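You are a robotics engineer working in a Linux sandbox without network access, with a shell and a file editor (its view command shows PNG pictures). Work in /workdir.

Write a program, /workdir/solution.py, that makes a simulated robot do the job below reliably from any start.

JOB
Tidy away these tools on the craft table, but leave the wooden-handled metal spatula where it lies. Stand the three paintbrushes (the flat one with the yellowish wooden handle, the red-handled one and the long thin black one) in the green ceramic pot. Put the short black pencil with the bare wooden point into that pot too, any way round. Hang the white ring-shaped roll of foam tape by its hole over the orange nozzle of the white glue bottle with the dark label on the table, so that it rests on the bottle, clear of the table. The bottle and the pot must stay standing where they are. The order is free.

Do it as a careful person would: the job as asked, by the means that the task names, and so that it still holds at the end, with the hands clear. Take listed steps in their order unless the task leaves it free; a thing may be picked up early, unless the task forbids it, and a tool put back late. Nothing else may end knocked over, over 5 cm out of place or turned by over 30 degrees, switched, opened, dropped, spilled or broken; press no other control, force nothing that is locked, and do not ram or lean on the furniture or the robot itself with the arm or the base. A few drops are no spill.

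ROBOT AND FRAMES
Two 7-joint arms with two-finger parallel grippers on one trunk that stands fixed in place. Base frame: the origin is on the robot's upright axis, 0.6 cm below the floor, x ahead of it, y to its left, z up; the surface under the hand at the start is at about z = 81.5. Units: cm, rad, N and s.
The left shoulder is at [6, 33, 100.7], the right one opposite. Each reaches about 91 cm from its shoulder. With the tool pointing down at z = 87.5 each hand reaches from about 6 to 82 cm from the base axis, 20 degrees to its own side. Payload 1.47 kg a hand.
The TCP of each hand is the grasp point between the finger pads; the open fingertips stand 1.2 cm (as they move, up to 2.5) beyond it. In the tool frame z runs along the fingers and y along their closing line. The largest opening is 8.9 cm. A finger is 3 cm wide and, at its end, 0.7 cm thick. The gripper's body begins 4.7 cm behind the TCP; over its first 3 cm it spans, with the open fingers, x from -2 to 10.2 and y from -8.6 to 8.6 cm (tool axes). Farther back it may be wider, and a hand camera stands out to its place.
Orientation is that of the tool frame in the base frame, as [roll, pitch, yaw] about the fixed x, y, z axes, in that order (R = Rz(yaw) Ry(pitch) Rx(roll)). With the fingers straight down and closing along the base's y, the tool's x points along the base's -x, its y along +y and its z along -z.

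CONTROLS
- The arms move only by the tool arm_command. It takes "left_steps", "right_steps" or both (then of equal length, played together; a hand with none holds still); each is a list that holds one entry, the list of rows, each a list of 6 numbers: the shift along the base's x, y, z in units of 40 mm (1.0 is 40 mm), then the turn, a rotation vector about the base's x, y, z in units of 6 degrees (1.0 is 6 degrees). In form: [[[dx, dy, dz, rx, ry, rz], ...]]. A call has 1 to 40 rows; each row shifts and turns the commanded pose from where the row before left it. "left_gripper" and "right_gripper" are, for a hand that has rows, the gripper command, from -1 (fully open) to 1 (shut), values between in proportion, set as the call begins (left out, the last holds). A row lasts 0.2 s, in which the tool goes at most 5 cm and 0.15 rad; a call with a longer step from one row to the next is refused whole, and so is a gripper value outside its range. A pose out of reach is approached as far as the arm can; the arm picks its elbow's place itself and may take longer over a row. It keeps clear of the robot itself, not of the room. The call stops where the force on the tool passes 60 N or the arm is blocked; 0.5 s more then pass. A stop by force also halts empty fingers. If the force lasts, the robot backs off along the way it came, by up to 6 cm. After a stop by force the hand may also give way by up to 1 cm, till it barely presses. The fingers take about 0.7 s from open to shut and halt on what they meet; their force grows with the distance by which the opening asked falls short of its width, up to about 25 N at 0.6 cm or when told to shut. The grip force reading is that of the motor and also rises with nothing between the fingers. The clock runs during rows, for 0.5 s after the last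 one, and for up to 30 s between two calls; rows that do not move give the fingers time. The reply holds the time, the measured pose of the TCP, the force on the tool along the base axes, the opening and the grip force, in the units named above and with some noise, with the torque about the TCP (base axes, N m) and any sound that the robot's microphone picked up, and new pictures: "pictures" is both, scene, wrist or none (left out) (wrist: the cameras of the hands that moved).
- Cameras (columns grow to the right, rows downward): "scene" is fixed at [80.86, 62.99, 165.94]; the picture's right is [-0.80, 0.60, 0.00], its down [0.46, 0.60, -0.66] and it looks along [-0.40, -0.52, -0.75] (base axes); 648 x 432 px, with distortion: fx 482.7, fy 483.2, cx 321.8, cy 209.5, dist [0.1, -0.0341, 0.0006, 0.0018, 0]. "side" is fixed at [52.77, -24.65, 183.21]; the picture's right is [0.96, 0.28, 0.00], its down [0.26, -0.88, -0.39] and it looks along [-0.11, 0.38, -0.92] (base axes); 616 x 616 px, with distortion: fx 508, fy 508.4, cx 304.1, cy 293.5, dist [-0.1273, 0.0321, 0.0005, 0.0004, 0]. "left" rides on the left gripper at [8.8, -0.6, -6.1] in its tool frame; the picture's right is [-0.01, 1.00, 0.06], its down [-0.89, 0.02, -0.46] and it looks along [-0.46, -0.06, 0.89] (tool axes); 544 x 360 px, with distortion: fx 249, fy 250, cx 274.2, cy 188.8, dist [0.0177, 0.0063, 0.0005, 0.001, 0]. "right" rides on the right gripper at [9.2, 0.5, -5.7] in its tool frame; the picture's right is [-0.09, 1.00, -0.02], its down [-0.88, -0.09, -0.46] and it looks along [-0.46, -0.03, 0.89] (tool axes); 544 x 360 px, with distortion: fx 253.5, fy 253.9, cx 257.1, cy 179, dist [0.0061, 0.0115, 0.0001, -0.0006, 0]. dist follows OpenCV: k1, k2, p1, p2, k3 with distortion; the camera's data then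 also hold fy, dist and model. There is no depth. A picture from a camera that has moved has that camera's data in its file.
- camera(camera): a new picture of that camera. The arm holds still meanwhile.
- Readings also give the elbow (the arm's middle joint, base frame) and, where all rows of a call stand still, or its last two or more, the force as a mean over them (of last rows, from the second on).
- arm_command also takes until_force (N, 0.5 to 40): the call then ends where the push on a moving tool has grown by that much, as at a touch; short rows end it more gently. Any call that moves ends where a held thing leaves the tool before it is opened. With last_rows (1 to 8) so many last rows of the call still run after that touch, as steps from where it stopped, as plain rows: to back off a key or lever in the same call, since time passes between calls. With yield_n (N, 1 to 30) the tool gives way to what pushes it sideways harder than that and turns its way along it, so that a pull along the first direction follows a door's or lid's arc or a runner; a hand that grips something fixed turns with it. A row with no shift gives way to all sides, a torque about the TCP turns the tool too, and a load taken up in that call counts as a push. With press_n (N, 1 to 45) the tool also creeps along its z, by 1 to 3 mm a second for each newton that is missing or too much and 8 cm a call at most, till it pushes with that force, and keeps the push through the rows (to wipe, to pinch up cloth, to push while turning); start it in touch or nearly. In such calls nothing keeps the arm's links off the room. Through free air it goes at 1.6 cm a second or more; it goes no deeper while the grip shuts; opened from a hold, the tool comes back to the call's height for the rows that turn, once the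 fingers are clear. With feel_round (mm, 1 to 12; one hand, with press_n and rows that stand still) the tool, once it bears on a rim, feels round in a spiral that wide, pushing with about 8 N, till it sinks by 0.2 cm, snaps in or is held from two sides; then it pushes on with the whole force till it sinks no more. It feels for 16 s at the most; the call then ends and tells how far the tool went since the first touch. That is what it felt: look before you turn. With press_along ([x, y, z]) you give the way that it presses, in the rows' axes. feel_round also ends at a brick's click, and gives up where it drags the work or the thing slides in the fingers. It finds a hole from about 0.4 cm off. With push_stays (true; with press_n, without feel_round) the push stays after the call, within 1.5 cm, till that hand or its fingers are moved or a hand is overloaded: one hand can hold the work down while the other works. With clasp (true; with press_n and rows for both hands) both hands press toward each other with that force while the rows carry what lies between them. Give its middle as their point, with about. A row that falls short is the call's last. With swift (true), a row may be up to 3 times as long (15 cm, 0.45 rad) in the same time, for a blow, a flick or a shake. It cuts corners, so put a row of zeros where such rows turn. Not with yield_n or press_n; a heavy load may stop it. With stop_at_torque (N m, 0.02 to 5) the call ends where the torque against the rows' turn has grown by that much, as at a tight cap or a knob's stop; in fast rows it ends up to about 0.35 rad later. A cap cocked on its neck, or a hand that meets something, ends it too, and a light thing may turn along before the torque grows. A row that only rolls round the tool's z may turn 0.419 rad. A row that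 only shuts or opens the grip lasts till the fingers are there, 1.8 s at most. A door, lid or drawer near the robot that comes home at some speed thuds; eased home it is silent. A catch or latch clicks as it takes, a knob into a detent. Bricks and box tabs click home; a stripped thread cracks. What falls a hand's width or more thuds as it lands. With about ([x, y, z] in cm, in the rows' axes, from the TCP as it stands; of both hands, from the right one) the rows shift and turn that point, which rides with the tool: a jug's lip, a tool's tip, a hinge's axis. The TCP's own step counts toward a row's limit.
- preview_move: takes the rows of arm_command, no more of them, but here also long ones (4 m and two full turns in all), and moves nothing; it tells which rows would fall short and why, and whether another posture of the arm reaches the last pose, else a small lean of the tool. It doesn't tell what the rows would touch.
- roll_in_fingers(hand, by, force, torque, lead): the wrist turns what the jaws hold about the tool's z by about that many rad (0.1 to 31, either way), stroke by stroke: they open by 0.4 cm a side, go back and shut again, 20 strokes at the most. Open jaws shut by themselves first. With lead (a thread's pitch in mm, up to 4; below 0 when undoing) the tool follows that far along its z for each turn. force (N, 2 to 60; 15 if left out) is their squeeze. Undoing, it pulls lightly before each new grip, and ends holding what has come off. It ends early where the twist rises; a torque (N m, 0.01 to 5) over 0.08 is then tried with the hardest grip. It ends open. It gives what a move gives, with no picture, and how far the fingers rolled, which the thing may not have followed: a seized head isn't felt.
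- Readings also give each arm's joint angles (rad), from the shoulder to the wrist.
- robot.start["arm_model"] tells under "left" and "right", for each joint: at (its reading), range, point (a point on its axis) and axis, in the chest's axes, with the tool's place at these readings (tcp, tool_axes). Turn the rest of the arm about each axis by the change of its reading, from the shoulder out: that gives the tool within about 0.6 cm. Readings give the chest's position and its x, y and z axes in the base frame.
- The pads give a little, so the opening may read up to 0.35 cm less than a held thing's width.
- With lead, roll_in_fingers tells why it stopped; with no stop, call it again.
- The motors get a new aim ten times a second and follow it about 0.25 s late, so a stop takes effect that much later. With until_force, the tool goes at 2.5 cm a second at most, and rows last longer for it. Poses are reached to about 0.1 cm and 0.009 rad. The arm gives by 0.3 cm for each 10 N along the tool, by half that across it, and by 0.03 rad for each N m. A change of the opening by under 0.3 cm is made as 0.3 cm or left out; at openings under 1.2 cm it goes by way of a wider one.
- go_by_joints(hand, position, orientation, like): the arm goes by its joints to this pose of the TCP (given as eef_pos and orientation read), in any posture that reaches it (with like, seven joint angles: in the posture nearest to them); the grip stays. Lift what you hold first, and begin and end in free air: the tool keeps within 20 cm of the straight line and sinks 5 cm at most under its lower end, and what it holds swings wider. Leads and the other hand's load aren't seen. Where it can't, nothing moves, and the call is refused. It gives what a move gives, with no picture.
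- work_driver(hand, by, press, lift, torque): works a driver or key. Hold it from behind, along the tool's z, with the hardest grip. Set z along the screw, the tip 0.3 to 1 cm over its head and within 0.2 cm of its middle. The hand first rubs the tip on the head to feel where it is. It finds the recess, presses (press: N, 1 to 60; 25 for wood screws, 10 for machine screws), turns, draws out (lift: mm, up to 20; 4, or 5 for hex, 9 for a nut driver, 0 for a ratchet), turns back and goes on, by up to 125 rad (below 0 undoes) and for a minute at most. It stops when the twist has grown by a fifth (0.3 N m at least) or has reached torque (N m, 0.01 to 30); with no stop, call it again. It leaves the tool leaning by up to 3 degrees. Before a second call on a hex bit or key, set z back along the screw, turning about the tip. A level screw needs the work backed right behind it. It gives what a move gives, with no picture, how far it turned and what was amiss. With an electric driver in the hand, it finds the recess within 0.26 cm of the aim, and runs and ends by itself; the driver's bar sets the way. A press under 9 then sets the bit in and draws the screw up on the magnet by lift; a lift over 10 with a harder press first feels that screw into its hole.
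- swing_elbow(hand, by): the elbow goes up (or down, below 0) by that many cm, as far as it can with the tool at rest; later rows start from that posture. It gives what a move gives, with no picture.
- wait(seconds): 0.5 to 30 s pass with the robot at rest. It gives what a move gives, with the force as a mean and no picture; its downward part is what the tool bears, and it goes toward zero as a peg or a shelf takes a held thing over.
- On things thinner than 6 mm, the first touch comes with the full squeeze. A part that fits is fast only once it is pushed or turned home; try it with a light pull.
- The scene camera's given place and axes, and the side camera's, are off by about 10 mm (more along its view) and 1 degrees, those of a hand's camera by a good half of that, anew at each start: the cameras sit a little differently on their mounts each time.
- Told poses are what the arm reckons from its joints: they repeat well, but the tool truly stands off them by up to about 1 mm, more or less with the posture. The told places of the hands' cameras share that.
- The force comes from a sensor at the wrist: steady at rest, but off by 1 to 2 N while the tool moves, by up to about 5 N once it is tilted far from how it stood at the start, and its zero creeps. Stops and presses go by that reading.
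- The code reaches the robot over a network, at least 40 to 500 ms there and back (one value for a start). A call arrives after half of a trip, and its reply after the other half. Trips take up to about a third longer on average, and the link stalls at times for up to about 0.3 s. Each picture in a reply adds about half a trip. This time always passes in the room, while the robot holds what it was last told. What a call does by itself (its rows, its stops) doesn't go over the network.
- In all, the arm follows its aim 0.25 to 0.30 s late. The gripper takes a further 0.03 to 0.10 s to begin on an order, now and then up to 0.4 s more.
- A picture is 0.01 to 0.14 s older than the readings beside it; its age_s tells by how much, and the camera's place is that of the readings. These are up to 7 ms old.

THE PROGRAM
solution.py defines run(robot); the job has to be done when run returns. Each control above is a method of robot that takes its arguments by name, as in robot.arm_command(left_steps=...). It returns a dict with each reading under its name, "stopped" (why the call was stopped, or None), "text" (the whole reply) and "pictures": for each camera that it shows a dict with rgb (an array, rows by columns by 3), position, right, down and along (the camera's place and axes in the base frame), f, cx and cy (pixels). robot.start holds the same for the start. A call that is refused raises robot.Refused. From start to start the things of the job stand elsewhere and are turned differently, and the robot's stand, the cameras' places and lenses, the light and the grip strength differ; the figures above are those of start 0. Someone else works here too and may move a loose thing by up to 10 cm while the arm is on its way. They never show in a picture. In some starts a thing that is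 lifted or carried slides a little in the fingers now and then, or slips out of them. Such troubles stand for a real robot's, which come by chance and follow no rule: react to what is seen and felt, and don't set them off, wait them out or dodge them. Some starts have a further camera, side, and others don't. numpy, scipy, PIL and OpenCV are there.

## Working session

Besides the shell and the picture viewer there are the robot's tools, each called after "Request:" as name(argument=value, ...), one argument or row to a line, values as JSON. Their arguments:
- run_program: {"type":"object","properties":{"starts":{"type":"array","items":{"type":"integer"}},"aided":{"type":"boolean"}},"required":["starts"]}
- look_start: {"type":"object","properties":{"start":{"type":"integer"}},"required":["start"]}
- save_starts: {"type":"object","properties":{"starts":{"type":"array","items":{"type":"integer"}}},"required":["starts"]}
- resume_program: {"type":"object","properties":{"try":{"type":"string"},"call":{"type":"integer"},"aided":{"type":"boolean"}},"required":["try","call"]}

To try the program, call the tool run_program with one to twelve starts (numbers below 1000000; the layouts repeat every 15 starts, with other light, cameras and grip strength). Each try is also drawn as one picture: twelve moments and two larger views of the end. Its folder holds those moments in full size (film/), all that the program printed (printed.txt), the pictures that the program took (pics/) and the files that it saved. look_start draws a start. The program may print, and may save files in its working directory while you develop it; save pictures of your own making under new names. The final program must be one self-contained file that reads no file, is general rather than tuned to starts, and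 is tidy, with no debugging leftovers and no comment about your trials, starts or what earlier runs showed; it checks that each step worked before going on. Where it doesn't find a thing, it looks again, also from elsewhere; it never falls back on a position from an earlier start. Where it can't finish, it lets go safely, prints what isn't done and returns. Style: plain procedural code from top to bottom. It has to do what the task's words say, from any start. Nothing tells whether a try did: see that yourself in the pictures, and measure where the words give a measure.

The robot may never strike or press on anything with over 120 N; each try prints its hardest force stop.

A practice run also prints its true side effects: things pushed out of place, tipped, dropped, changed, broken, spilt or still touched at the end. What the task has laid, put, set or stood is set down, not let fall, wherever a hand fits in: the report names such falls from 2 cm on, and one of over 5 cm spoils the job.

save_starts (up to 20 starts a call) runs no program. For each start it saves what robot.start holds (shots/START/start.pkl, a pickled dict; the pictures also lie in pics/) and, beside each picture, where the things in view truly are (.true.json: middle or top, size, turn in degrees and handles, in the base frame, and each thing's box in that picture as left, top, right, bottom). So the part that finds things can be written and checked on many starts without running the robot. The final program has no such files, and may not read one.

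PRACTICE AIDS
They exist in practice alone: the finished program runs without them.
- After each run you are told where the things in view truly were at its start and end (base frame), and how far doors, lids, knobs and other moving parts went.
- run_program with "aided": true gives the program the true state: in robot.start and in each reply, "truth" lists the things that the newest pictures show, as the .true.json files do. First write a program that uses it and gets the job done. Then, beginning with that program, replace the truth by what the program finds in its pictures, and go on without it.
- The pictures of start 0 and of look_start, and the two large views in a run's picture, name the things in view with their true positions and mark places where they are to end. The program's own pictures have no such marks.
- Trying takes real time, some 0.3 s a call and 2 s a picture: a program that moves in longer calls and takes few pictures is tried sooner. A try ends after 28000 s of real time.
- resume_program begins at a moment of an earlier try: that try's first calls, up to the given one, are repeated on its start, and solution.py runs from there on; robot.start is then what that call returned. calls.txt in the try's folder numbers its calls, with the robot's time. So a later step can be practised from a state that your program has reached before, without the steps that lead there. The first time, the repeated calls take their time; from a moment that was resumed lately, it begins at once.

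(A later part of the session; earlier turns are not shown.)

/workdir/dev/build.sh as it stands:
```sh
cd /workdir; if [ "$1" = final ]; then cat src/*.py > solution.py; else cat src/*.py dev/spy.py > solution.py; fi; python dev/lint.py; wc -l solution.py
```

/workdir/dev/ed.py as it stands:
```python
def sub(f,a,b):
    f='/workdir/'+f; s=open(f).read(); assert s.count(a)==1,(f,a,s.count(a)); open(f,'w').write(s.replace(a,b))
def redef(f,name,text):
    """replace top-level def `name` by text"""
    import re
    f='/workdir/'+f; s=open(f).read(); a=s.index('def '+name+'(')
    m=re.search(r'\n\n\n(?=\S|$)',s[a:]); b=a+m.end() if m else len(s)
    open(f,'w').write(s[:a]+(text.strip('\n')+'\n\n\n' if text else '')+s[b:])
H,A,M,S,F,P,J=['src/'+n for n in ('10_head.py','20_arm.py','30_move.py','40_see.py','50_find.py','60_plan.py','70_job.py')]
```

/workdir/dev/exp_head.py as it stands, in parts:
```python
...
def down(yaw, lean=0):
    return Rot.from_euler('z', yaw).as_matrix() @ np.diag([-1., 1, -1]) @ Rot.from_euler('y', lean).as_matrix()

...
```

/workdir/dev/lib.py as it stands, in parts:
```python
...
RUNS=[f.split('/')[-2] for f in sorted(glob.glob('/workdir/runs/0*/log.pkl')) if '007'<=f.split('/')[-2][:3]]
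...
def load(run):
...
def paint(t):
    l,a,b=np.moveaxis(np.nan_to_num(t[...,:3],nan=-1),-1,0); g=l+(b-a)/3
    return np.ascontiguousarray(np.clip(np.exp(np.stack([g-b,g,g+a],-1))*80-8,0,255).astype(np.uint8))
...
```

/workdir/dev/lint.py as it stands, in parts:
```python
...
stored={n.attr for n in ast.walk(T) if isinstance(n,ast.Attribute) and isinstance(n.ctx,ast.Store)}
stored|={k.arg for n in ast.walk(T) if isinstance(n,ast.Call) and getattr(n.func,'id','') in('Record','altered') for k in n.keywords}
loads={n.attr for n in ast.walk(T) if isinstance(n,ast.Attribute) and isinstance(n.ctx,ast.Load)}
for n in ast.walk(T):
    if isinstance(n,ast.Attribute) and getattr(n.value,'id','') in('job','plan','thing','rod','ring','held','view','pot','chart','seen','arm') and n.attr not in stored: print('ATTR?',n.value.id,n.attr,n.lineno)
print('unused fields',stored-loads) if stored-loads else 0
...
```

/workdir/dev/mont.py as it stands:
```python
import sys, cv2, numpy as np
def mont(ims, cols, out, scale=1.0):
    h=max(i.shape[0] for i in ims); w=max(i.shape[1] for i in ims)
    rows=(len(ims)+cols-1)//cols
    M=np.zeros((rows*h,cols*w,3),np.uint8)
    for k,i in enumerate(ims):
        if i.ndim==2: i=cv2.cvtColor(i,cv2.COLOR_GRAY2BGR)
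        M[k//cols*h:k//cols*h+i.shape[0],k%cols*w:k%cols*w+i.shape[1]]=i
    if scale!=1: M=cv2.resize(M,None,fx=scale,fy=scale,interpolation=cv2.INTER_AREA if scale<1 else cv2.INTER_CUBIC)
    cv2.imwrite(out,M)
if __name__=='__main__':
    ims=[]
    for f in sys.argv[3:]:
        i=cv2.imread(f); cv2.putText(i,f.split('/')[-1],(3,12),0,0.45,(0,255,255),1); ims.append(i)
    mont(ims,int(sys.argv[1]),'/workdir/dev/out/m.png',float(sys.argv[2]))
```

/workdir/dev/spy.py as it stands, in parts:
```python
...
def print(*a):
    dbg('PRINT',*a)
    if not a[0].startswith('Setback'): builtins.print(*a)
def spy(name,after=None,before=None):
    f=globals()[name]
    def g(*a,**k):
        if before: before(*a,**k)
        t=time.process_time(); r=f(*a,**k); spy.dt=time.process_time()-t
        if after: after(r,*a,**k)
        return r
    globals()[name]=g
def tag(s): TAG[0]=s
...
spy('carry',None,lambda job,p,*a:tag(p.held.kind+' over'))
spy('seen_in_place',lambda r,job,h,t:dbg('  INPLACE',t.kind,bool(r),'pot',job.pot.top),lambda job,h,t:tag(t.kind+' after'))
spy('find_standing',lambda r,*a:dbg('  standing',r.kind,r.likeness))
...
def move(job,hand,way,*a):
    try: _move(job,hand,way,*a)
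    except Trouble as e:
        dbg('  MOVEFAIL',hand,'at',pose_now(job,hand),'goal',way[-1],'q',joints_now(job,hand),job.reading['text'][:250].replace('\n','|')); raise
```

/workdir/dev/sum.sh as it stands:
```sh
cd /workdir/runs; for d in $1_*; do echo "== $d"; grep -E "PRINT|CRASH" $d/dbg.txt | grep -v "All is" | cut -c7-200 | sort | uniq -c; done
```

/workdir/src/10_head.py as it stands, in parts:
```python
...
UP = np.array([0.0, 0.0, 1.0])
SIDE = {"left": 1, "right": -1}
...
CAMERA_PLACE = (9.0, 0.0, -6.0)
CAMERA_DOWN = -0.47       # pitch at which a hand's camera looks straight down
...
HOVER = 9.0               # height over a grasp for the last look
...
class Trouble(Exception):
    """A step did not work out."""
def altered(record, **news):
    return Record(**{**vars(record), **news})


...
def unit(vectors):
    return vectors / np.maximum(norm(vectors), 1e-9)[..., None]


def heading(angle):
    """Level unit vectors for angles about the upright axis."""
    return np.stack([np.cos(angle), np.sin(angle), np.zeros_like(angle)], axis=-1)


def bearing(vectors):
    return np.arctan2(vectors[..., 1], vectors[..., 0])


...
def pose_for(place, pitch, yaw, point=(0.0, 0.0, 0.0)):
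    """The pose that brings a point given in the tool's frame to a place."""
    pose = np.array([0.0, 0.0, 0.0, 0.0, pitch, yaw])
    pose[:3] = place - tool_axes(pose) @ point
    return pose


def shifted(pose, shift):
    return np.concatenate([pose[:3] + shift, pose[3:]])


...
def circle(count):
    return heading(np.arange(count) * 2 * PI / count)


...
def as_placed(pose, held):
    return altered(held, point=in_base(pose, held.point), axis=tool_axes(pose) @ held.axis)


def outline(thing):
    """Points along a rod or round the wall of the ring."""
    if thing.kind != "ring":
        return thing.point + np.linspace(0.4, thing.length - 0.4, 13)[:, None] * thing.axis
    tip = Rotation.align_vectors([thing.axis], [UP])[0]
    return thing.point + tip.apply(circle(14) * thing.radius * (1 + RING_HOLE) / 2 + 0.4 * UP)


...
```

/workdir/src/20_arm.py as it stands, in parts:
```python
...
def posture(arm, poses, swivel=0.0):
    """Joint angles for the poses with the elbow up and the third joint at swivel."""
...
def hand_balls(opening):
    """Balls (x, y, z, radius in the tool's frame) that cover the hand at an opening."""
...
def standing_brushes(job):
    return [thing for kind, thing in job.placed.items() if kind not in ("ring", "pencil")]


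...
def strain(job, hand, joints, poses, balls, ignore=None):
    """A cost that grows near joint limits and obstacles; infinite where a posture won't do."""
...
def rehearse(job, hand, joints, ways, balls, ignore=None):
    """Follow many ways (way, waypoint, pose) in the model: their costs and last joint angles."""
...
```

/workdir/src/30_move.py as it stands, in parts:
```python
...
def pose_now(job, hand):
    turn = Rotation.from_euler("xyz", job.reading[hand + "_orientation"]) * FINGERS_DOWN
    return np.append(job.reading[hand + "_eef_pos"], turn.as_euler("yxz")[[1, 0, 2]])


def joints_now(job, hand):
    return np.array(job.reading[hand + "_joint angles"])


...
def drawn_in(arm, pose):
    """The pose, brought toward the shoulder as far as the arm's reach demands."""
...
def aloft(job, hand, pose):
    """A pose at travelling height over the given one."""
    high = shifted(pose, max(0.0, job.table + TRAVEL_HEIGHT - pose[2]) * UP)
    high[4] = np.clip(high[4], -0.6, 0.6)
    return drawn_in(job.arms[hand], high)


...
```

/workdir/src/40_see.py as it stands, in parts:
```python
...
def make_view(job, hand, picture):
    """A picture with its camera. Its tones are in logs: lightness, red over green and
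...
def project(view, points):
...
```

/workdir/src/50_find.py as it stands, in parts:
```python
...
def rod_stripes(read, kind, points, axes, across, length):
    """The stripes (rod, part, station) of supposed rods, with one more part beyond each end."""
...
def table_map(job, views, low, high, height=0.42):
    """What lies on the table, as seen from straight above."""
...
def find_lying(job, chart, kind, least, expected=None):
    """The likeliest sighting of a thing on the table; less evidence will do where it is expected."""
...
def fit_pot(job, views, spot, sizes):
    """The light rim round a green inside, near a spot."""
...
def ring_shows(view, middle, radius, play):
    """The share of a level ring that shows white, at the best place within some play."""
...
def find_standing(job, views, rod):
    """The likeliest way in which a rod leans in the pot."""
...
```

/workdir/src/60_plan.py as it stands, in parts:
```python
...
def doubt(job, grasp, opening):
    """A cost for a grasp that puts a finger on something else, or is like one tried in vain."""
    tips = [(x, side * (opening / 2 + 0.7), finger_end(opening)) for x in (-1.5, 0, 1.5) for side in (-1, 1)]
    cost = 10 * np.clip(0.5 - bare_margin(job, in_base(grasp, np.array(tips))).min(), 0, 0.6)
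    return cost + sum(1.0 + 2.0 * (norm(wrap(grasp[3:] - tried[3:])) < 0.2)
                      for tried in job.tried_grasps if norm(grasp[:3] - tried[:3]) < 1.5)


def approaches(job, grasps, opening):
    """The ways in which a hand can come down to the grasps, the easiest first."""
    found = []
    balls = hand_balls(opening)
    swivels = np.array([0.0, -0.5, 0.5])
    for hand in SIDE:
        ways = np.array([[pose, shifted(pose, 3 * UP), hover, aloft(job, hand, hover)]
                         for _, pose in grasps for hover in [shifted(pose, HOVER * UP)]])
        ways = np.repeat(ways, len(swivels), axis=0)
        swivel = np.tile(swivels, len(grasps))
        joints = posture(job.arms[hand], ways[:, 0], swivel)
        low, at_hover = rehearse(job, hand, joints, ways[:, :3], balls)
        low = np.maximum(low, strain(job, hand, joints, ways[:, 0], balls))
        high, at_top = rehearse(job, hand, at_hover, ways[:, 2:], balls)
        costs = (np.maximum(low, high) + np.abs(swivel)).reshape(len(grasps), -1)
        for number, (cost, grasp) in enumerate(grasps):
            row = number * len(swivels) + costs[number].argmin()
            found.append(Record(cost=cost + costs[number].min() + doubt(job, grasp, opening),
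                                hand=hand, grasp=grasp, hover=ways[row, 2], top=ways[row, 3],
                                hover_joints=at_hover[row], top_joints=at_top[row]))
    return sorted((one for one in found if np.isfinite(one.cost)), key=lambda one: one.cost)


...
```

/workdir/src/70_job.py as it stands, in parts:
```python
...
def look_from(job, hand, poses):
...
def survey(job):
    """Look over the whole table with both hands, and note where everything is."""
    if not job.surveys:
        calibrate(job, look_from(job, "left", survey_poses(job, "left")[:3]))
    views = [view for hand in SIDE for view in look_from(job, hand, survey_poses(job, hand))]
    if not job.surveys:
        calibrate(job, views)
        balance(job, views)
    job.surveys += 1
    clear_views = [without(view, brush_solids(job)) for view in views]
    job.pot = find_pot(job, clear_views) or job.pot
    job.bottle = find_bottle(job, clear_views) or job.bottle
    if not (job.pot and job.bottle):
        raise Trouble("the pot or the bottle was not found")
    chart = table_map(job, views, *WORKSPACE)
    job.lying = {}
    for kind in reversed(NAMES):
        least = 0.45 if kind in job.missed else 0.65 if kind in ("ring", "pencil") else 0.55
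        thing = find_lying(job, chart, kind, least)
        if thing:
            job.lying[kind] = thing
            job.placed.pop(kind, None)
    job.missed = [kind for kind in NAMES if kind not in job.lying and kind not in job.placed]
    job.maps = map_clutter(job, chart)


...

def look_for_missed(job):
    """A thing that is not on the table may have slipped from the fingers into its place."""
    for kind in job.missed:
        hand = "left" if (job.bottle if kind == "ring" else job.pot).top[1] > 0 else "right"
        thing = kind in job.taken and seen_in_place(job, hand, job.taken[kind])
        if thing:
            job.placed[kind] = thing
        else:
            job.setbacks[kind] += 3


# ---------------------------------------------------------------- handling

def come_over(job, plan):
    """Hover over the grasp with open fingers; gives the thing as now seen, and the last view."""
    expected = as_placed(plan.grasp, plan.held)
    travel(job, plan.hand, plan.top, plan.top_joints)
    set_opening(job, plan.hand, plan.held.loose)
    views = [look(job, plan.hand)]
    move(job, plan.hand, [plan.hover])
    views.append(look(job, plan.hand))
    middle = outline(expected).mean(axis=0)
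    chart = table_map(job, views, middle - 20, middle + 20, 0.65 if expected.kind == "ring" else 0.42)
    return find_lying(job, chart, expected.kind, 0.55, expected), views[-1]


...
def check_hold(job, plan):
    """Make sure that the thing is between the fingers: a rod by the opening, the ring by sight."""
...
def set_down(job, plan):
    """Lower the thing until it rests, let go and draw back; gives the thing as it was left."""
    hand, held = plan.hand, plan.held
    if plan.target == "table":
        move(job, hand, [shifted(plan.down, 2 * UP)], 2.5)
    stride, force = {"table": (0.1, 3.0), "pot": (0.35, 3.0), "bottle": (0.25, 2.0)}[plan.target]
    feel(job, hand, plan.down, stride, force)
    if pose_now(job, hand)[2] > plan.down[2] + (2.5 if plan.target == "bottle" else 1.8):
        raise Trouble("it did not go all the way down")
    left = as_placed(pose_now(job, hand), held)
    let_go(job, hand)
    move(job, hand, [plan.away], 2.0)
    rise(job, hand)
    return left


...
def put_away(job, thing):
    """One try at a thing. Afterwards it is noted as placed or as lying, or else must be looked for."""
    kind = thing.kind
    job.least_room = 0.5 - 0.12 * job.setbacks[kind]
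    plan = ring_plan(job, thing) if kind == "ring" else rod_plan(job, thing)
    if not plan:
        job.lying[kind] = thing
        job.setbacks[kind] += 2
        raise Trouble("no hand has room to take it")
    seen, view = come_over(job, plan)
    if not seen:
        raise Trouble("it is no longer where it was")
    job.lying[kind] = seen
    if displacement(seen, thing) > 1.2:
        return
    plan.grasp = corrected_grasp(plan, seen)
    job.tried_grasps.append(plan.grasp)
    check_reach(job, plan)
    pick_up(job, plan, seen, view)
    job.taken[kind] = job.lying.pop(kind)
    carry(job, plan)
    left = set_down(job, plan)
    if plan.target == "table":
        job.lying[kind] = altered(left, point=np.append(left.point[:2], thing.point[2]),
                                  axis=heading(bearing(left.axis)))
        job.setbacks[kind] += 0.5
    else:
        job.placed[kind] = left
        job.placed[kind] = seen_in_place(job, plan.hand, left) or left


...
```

View /workdir/runs/019_start133/film.png

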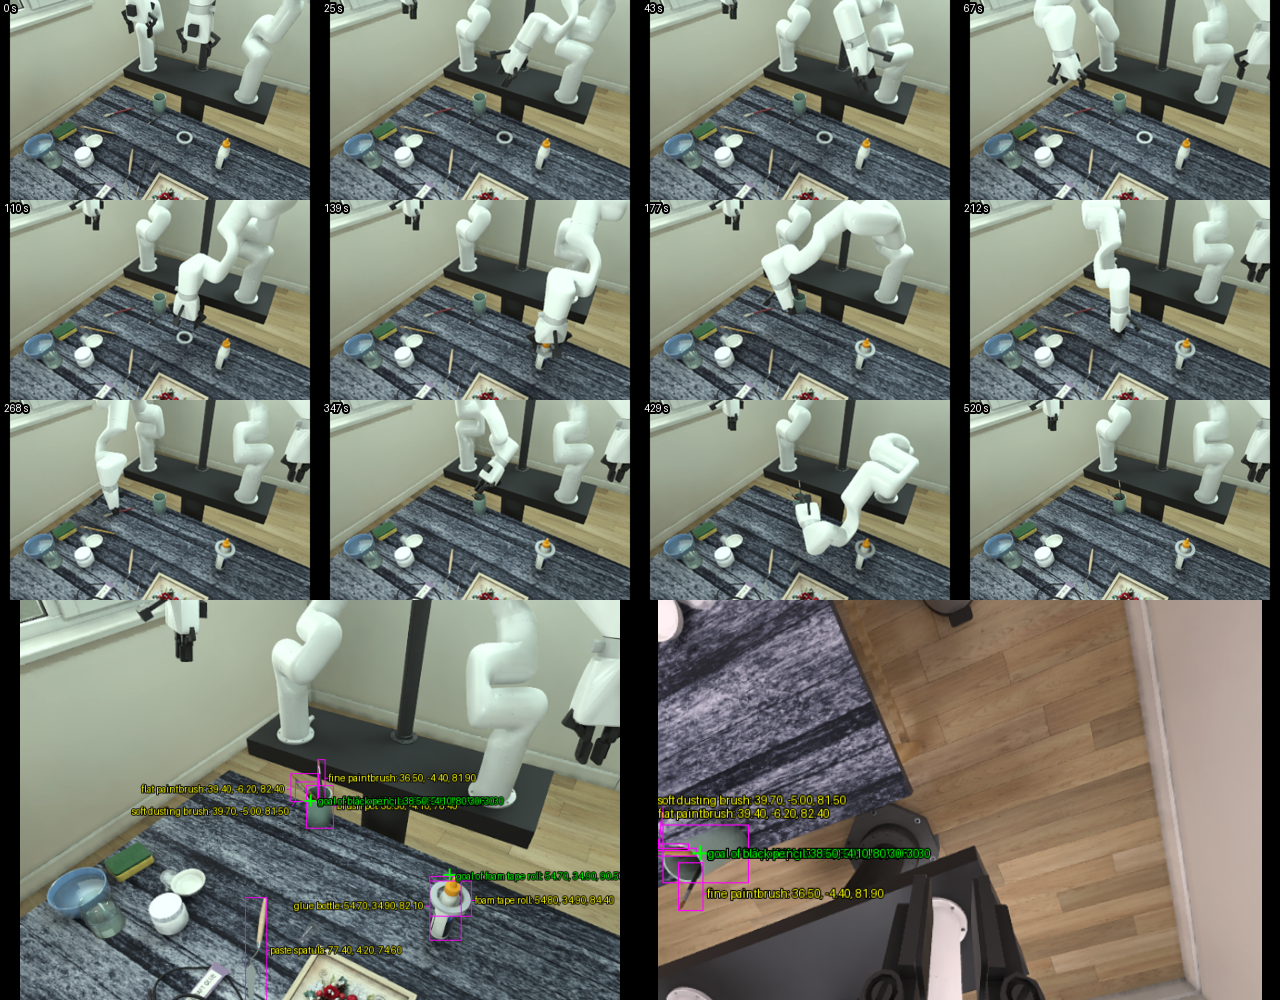

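```bash
cd /workdir/dev && cat > v16.py <<'E'
from lib import *
def hover_cases(run):
    L=pickle.load(open(f'/workdir/runs/{run}/log.pkl','rb'))
    for i,e in enumerate(L):
        if 'state' in e and i+2<len(L) and 'hover' in L[i+2]['tag']:
            job,t,p=pickle.loads(e['state']); vs=[]
            for f in L[i+1:i+3]:
                (h,pic),=f['pictures'].items(); job.reading=f['reading']; vs.append(make_view(job,h,{**pic,'rgb':cv2.imdecode(pic['rgb'],1)}))
            yield job,t,p,vs,L[i+3]['tag']
if __name__=='__main__':
  ims=[]
  for run in ('015_start122','019_start131'):
    for job,t,p,vs,nxt in hover_cases(run):
        if 'again' in nxt:
            m=outline(t).mean(0); c=table_map(job,vs,m-20,m+20); ims+=[v.rgb[...,::-1] for v in vs]+[paint(c.tones)]
            g,a=rod_stripes(c.read,t.kind,t.point[None],t.axis[None],np.cross(UP,t.axis)[None],t.length); print(g.mean(2),a.mean(2)); break
  mont(ims,3,'out/m.png',0.8)
E
python v16.py
```

```text
[[0.06 1.18 1.38 1.28  nan  nan]] [[0.07 0.93 0.92 0.81 0.15 0.15]]
[[-0.01  0.01 -0.   -0.07 -0.07   nan]] [[0.   0.   0.   0.   0.   0.03]]
```

View /workdir/dev/out/m.png

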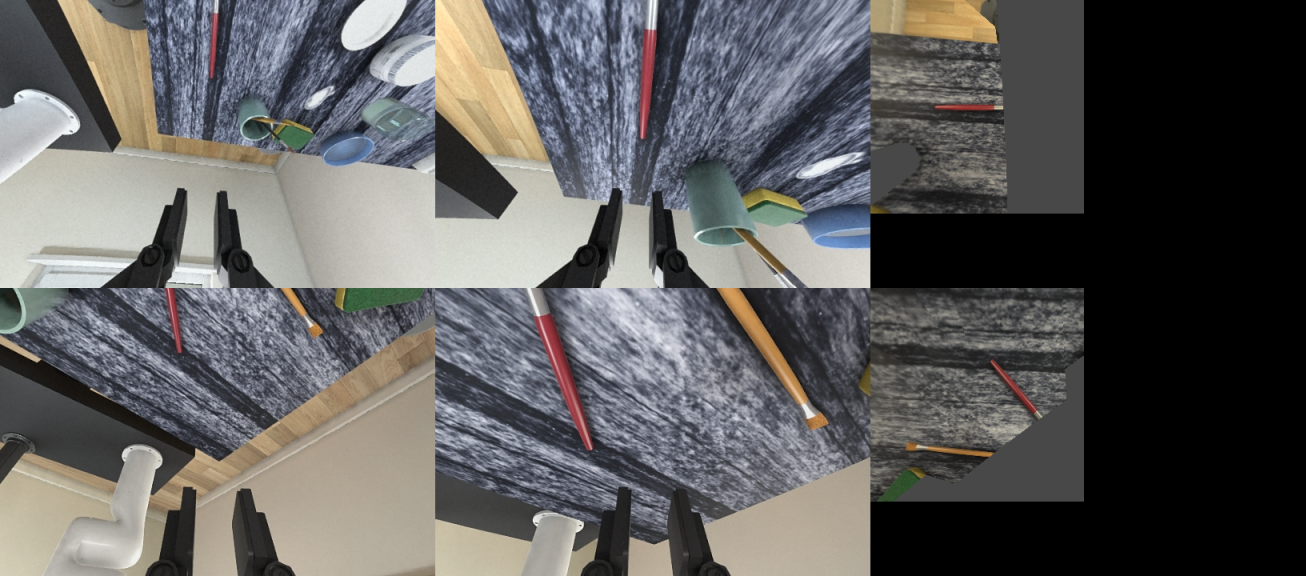

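```bash
cd /workdir && cat > /tmp/e6.py <<'E'
import sys; sys.path.insert(0,'/workdir/dev')
from ed import *
redef(P,'approaches','''
def way_up(job, hand, grasp):
    """From a grasp over the hovering pose to a high one from which the camera looks down."""
    hover = shifted(grasp, HOVER * UP)
    high = aloft(job, hand, hover)
    return [grasp, hover, high, drawn_in(job.arms[hand], pose_for(high[:3], min(high[4], -0.2), high[5]))]


def approaches(job, grasps, opening):
    """The ways in which a hand can come down to the grasps, the easiest first."""
    found = []
    balls = hand_balls(opening)
    swivels = np.array([0.0, -0.5, 0.5])
    for hand in SIDE:
        ways = np.repeat([way_up(job, hand, grasp) for _, grasp in grasps], len(swivels), axis=0)
        swivel = np.tile(swivels, len(grasps))
        joints = posture(job.arms[hand], ways[:, 0], swivel)
        low, at_hover = rehearse(job, hand, joints, ways[:, :2], balls)
        low = np.maximum(low, strain(job, hand, joints, ways[:, 0], balls))
        high, at_top = rehearse(job, hand, at_hover, ways[:, 1:], balls)
        costs = (np.maximum(low, high) + np.abs(swivel)).reshape(len(grasps), -1)
        for number, (cost, grasp) in enumerate(grasps):
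            row = number * len(swivels) + costs[number].argmin()
            found.append(Record(cost=cost + costs[number].min() + doubt(job, grasp, opening), hand=hand,
                                grasp=grasp, hover=ways[row, 1], high=ways[row, 2], top=ways[row, 3],
                                hover_joints=at_hover[row], top_joints=at_top[row]))
    return sorted((one for one in found if np.isfinite(one.cost)), key=lambda one: one.cost)
''')
sub(J,'move(job, plan.hand, [plan.hover])','move(job, plan.hand, [plan.high, plan.hover])')
sub(J,'    job.tried_grasps.append(plan.grasp)\n','')
sub(J,'    seen, view = come_over(job, plan)\n','    job.tried_grasps.append(plan.grasp)\n    seen, view = come_over(job, plan)\n')
redef(M,'joints_now','')
sub('dev/spy.py',"joints_now(job,hand)","job.reading[hand+'_joint angles']")
E
python /tmp/e6.py; grep "standing fine" runs/01[69]*/dbg.txt | sort -k4 | head -4; cd dev; cat > v17.py <<'E'
from lib import *
def after_cases(run):
    L=pickle.load(open(f'/workdir/runs/{run}/log.pkl','rb')); st=None
    for i,e in enumerate(L):
        if 'state' in e: st=e['state']
        if e['tag'].endswith('after') and not L[i-1]['tag'].endswith('after') and 'ring' not in e['tag']:
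            job,t,p=pickle.loads(st); vs=[]
            for f in L[i:i+2]:
                (h,pic),=f['pictures'].items(); job.reading=f['reading']; vs.append(make_view(job,h,{**pic,'rgb':cv2.imdecode(pic['rgb'],1)}))
            yield job,t,p,vs
if __name__=='__main__':
  ims=[]
  for run in [r for r in RUNS if r[:3] in('016','019')]:
    for job,t,p,vs in after_cases(run):
        if t.kind!='fine': continue
        s=find_standing(job,vs,t)
        if s.likeness<0.34:
            for v in vs:
                c=project(v,job.pot.top+3*UP+2*s.axis*[1,1,0]); M=np.float32([[2,0,150-2*c[0]],[0,2,150-2*c[1]]]); im=cv2.warpAffine(v.rgb[...,::-1],M,(300,300),flags=cv2.INTER_CUBIC)
                for q in project(v,outline(s))[::3]: cv2.circle(im,tuple(int(x) for x in 2*(q-c)+150),1,(0,255,255),-1)
                ims.append(im)
  mont(ims,4,'out/m.png',1)
E
python v17.py
```

```text
runs/016_start120/dbg.txt:  standing fine 0.05
runs/016_start125/dbg.txt:  standing fine 0.07
runs/019_start133/dbg.txt:  standing fine 0.15
runs/016_start130/dbg.txt:  standing fine 0.2
```

View /workdir/dev/out/m.png

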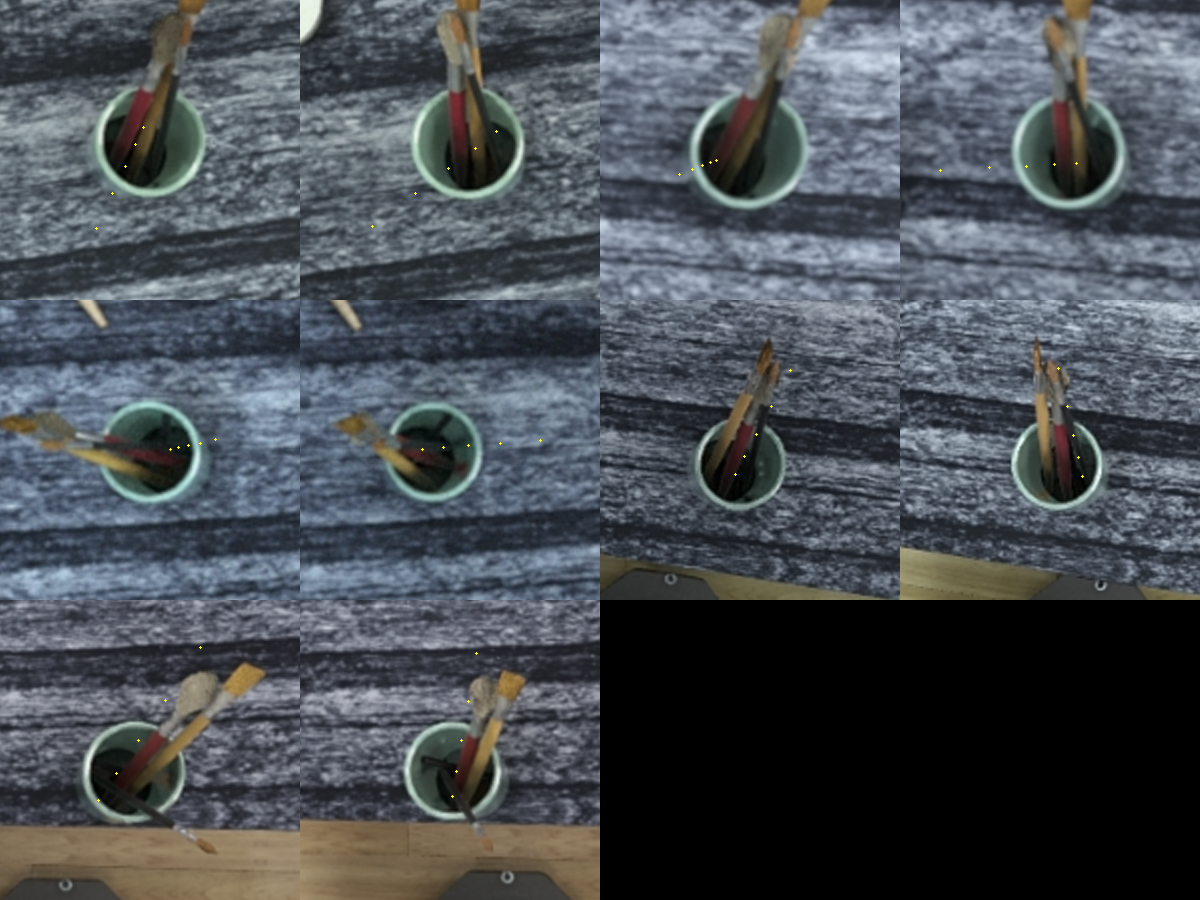

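```bash
cd /workdir && cat > /tmp/e7.py <<'E'
import sys; sys.path.insert(0,'/workdir/dev')
from ed import *
redef(J,'seen_in_place','''
def look_down_on(job, hand, kind):
    """Two views from above of the place where a thing belongs."""
    top = (job.bottle if kind == "ring" else job.pot).top
    hand = hand or ("left" if top[1] > 0 else "right")
    places = [[top[0] - 3, top[1] + aside * SIDE[hand], job.table + 42] for aside in (6, -6)]
    return look_from(job, hand, [drawn_in(job.arms[hand], pose_for(place, CAMERA_DOWN, 0.0, CAMERA_PLACE))
                                 for place in places])


def seen_in_place(job, views, thing):
    """Tells whether views show a thing where it belongs, and notes how things are there now."""
    if thing.kind == "ring":
        middle = job.bottle.top - 0.35 * (job.bottle.top[2] - job.table) * UP
        shown = min(ring_shows(view, middle, thing.radius, 1.0) for view in views)
        seen = {"ring": altered(thing, point=middle, axis=UP)} if shown > 0.8 else {}
    else:
        pot = fit_pot(job, views, job.pot.top, [job.pot.top[2] - job.table])
        if pot.likeness > 0.45:
            job.pot.top[:2] = pot.top[:2]
        rods = [find_standing(job, views, rod) for rod in [thing] + standing_brushes(job)]
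        seen = {rod.kind: rod for rod in rods if rod.likeness > (0.22 if rod.kind == "pencil" else 0.34)}
    job.placed.update(seen)
    return thing.kind in seen
''')
redef(J,'look_for_missed','''
def look_for_missed(job):
    """A thing that is not on the table may have slipped from the fingers into its place."""
    for kind in job.missed:
        if kind not in job.taken or not seen_in_place(job, look_down_on(job, None, kind), job.taken[kind]):
            job.setbacks[kind] += 3


def check_placed(job, hand, thing):
    """A thing let go in its place may be hidden there, but must not be lying beside it."""
    views = look_down_on(job, hand, thing.kind)
    if seen_in_place(job, views, thing):
        return
    if find_lying(job, table_map(job, views, thing.point - 25, thing.point + 25), thing.kind, 0.6):
        raise Trouble("it did not stay in its place")
    job.placed[thing.kind] = thing
    if thing.kind != "ring":
        thing.axis = unit(job.pot.top + job.pot.inner * heading(bearing(thing.axis)) - thing.point)
''')
sub(J,'''        job.placed[kind] = left
        job.placed[kind] = seen_in_place(job, plan.hand, left) or left
''','''        check_placed(job, plan.hand, left)
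''')
sub(J,'''    left = as_placed(pose_now(job, hand), held)
''','''    if plan.target == "pot":
        check_hold(job, plan)
    left = as_placed(pose_now(job, hand), held)
''')
sub(J,'''least = 0.45 if kind in job.missed else 0.65 if kind in ("ring", "pencil") else 0.55
''','''least = (0.65 if kind in ("ring", "pencil") else 0.52) - 0.13 * (kind in job.missed)
''')
sub('dev/spy.py',""",lambda job,h,t:tag(t.kind+' after'))""",""")
spy('look_down_on',None,lambda job,h,k:tag(k+' after'))""")
E
python /tmp/e7.py; sed -i "s/,'seen','arm')/,'arm')/; s/for k in n.keywords}/for k in n.keywords if k.arg}/" dev/lint.py; sh dev/build.sh; grep -c . dev/out/s3.txt; grep -E "FAIL|!|W" dev/out/s3.txt; cd dev; python sim.py 4 5; rm -rf ../runs/018_* ../runs/015_start122/pics
```

```text
1431 solution.py
120
4 106 rin 0/3 | pen 0/3 | fla 0/1 | fin>T 3/4 | fin 0/3 | red 0/3 25
```

Request:
run_program(
  starts=[134,135],
)

```text
start 134: the program ran to its end; ended at 392 s after 210 calls; force stops 0; side effects: none; picture: runs/020_start134/film.png
truly, at the start (base frame, cm): paste spatula middle [71.3, 11.8, 73.3], turned -144.0 degrees; flat paintbrush middle [61.0, -17.7, 73.1], turned -87.0 degrees; brush pot middle [50.0, -2.2, 77.0], turned 103.0 degrees; soft dusting brush middle [47.1, -26.8, 73.2], turned 139.0 degrees; fine paintbrush middle [68.8, 16.9, 72.9], turned 25.0 degrees; black pencil middle [51.7, -16.1, 73.0], turned -18.0 degrees; foam tape roll middle [44.9, 12.3, 73.0], turned 108.0 degrees; glue bottle middle [55.0, 18.7, 80.5], turned 59.0 degrees; clear wrapper middle [62.9, 18.7, 73.1], its own corners [[59.7, 18.9, 72.7], [60.5, 16.7, 72.7], [65.9, 19.0, 72.7], [65.5, 20.3, 72.7]], 71% lying open; small sorting dish middle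 [64.4, -2.1, 73.8], turned -115.0 degrees; fox card middle [56.0, 45.5, 72.7], turned 133.0 degrees
truly, at the end (base frame, cm): paste spatula middle [71.3, 11.8, 73.3], turned -144.0 degrees; flat paintbrush middle [51.9, -1.6, 80.8], turned 6.0 degrees; brush pot middle [50.0, -2.2, 77.0], turned 103.0 degrees; soft dusting brush middle [51.6, -2.8, 80.2], turned 11.0 degrees; fine paintbrush middle [51.1, -2.1, 80.7], turned 13.0 degrees; black pencil middle [50.5, -2.4, 76.4], turned -101.0 degrees; foam tape roll middle [55.1, 18.7, 82.7], turned 143.0 degrees; glue bottle middle [55.0, 18.7, 80.5], turned 59.0 degrees; fox card middle [56.0, 45.5, 72.7], turned 133.0 degrees
All is put away.

start 135: the program ran to its end; ended at 546 s after 269 calls; force stops 0; side effects: none; picture: runs/020_start135/film.png
truly, at the start (base frame, cm): paste spatula middle [74.7, 19.0, 82.3], turned -140.0 degrees; flat paintbrush middle [38.5, -9.3, 81.9], turned 84.0 degrees; brush pot middle [57.5, -11.4, 86.4], turned 96.0 degrees; soft dusting brush middle [67.4, -13.7, 82.0], turned 102.0 degrees; fine paintbrush middle [71.4, 24.5, 81.8], turned 30.0 degrees; black pencil middle [54.6, 9.4, 81.8], turned -113.0 degrees; foam tape roll middle [47.6, 17.5, 81.9], turned 48.0 degrees; glue bottle middle [49.9, 43.0, 90.0], turned -149.0 degrees; clear wrapper middle [64.1, 26.0, 81.8], its own corners [[60.6, 26.9, 81.6], [61.4, 23.8, 82.0], [67.7, 25.1, 81.6], [66.8, 28.4, 81.5]], 100% lying open
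truly, at the end (base frame, cm): paste spatula middle [74.7, 19.0, 82.3], turned -140.0 degrees; flat paintbrush middle [59.3, -13.1, 90.8], turned -8.0 degrees; brush pot middle [57.5, -11.4, 86.4], turned 96.0 degrees; soft dusting brush middle [58.2, -10.0, 89.9], turned 76.0 degrees; fine paintbrush middle [57.8, -12.9, 90.4], turned -46.0 degrees; black pencil middle [57.3, -10.9, 85.7], turned -172.0 degrees; foam tape roll middle [49.9, 43.1, 92.4], turned 109.0 degrees; glue bottle middle [49.9, 43.0, 90.0], turned -149.0 degrees; paper hat cutout middle [53.4, 64.0, 81.6], turned 142.0 degrees; fox card middle [57.3, 60.2, 81.5], turned -34.0 degrees
All is put away.
```

```bash
cd /workdir && ls && wc -l src/*.py && sh dev/sum.sh 020
```

```text
dev
pics
runs
shots
solution.py
src
start0
  173 src/10_head.py
  178 src/20_arm.py
  110 src/30_move.py
  141 src/40_see.py
  272 src/50_find.py
  209 src/60_plan.py
  289 src/70_job.py
 1372 total
== 020_start134
== 020_start135
      1 Setback with the flat brush: it is no longer where it was.
      1 Setback with the flat brush: it seems to have moved.
```

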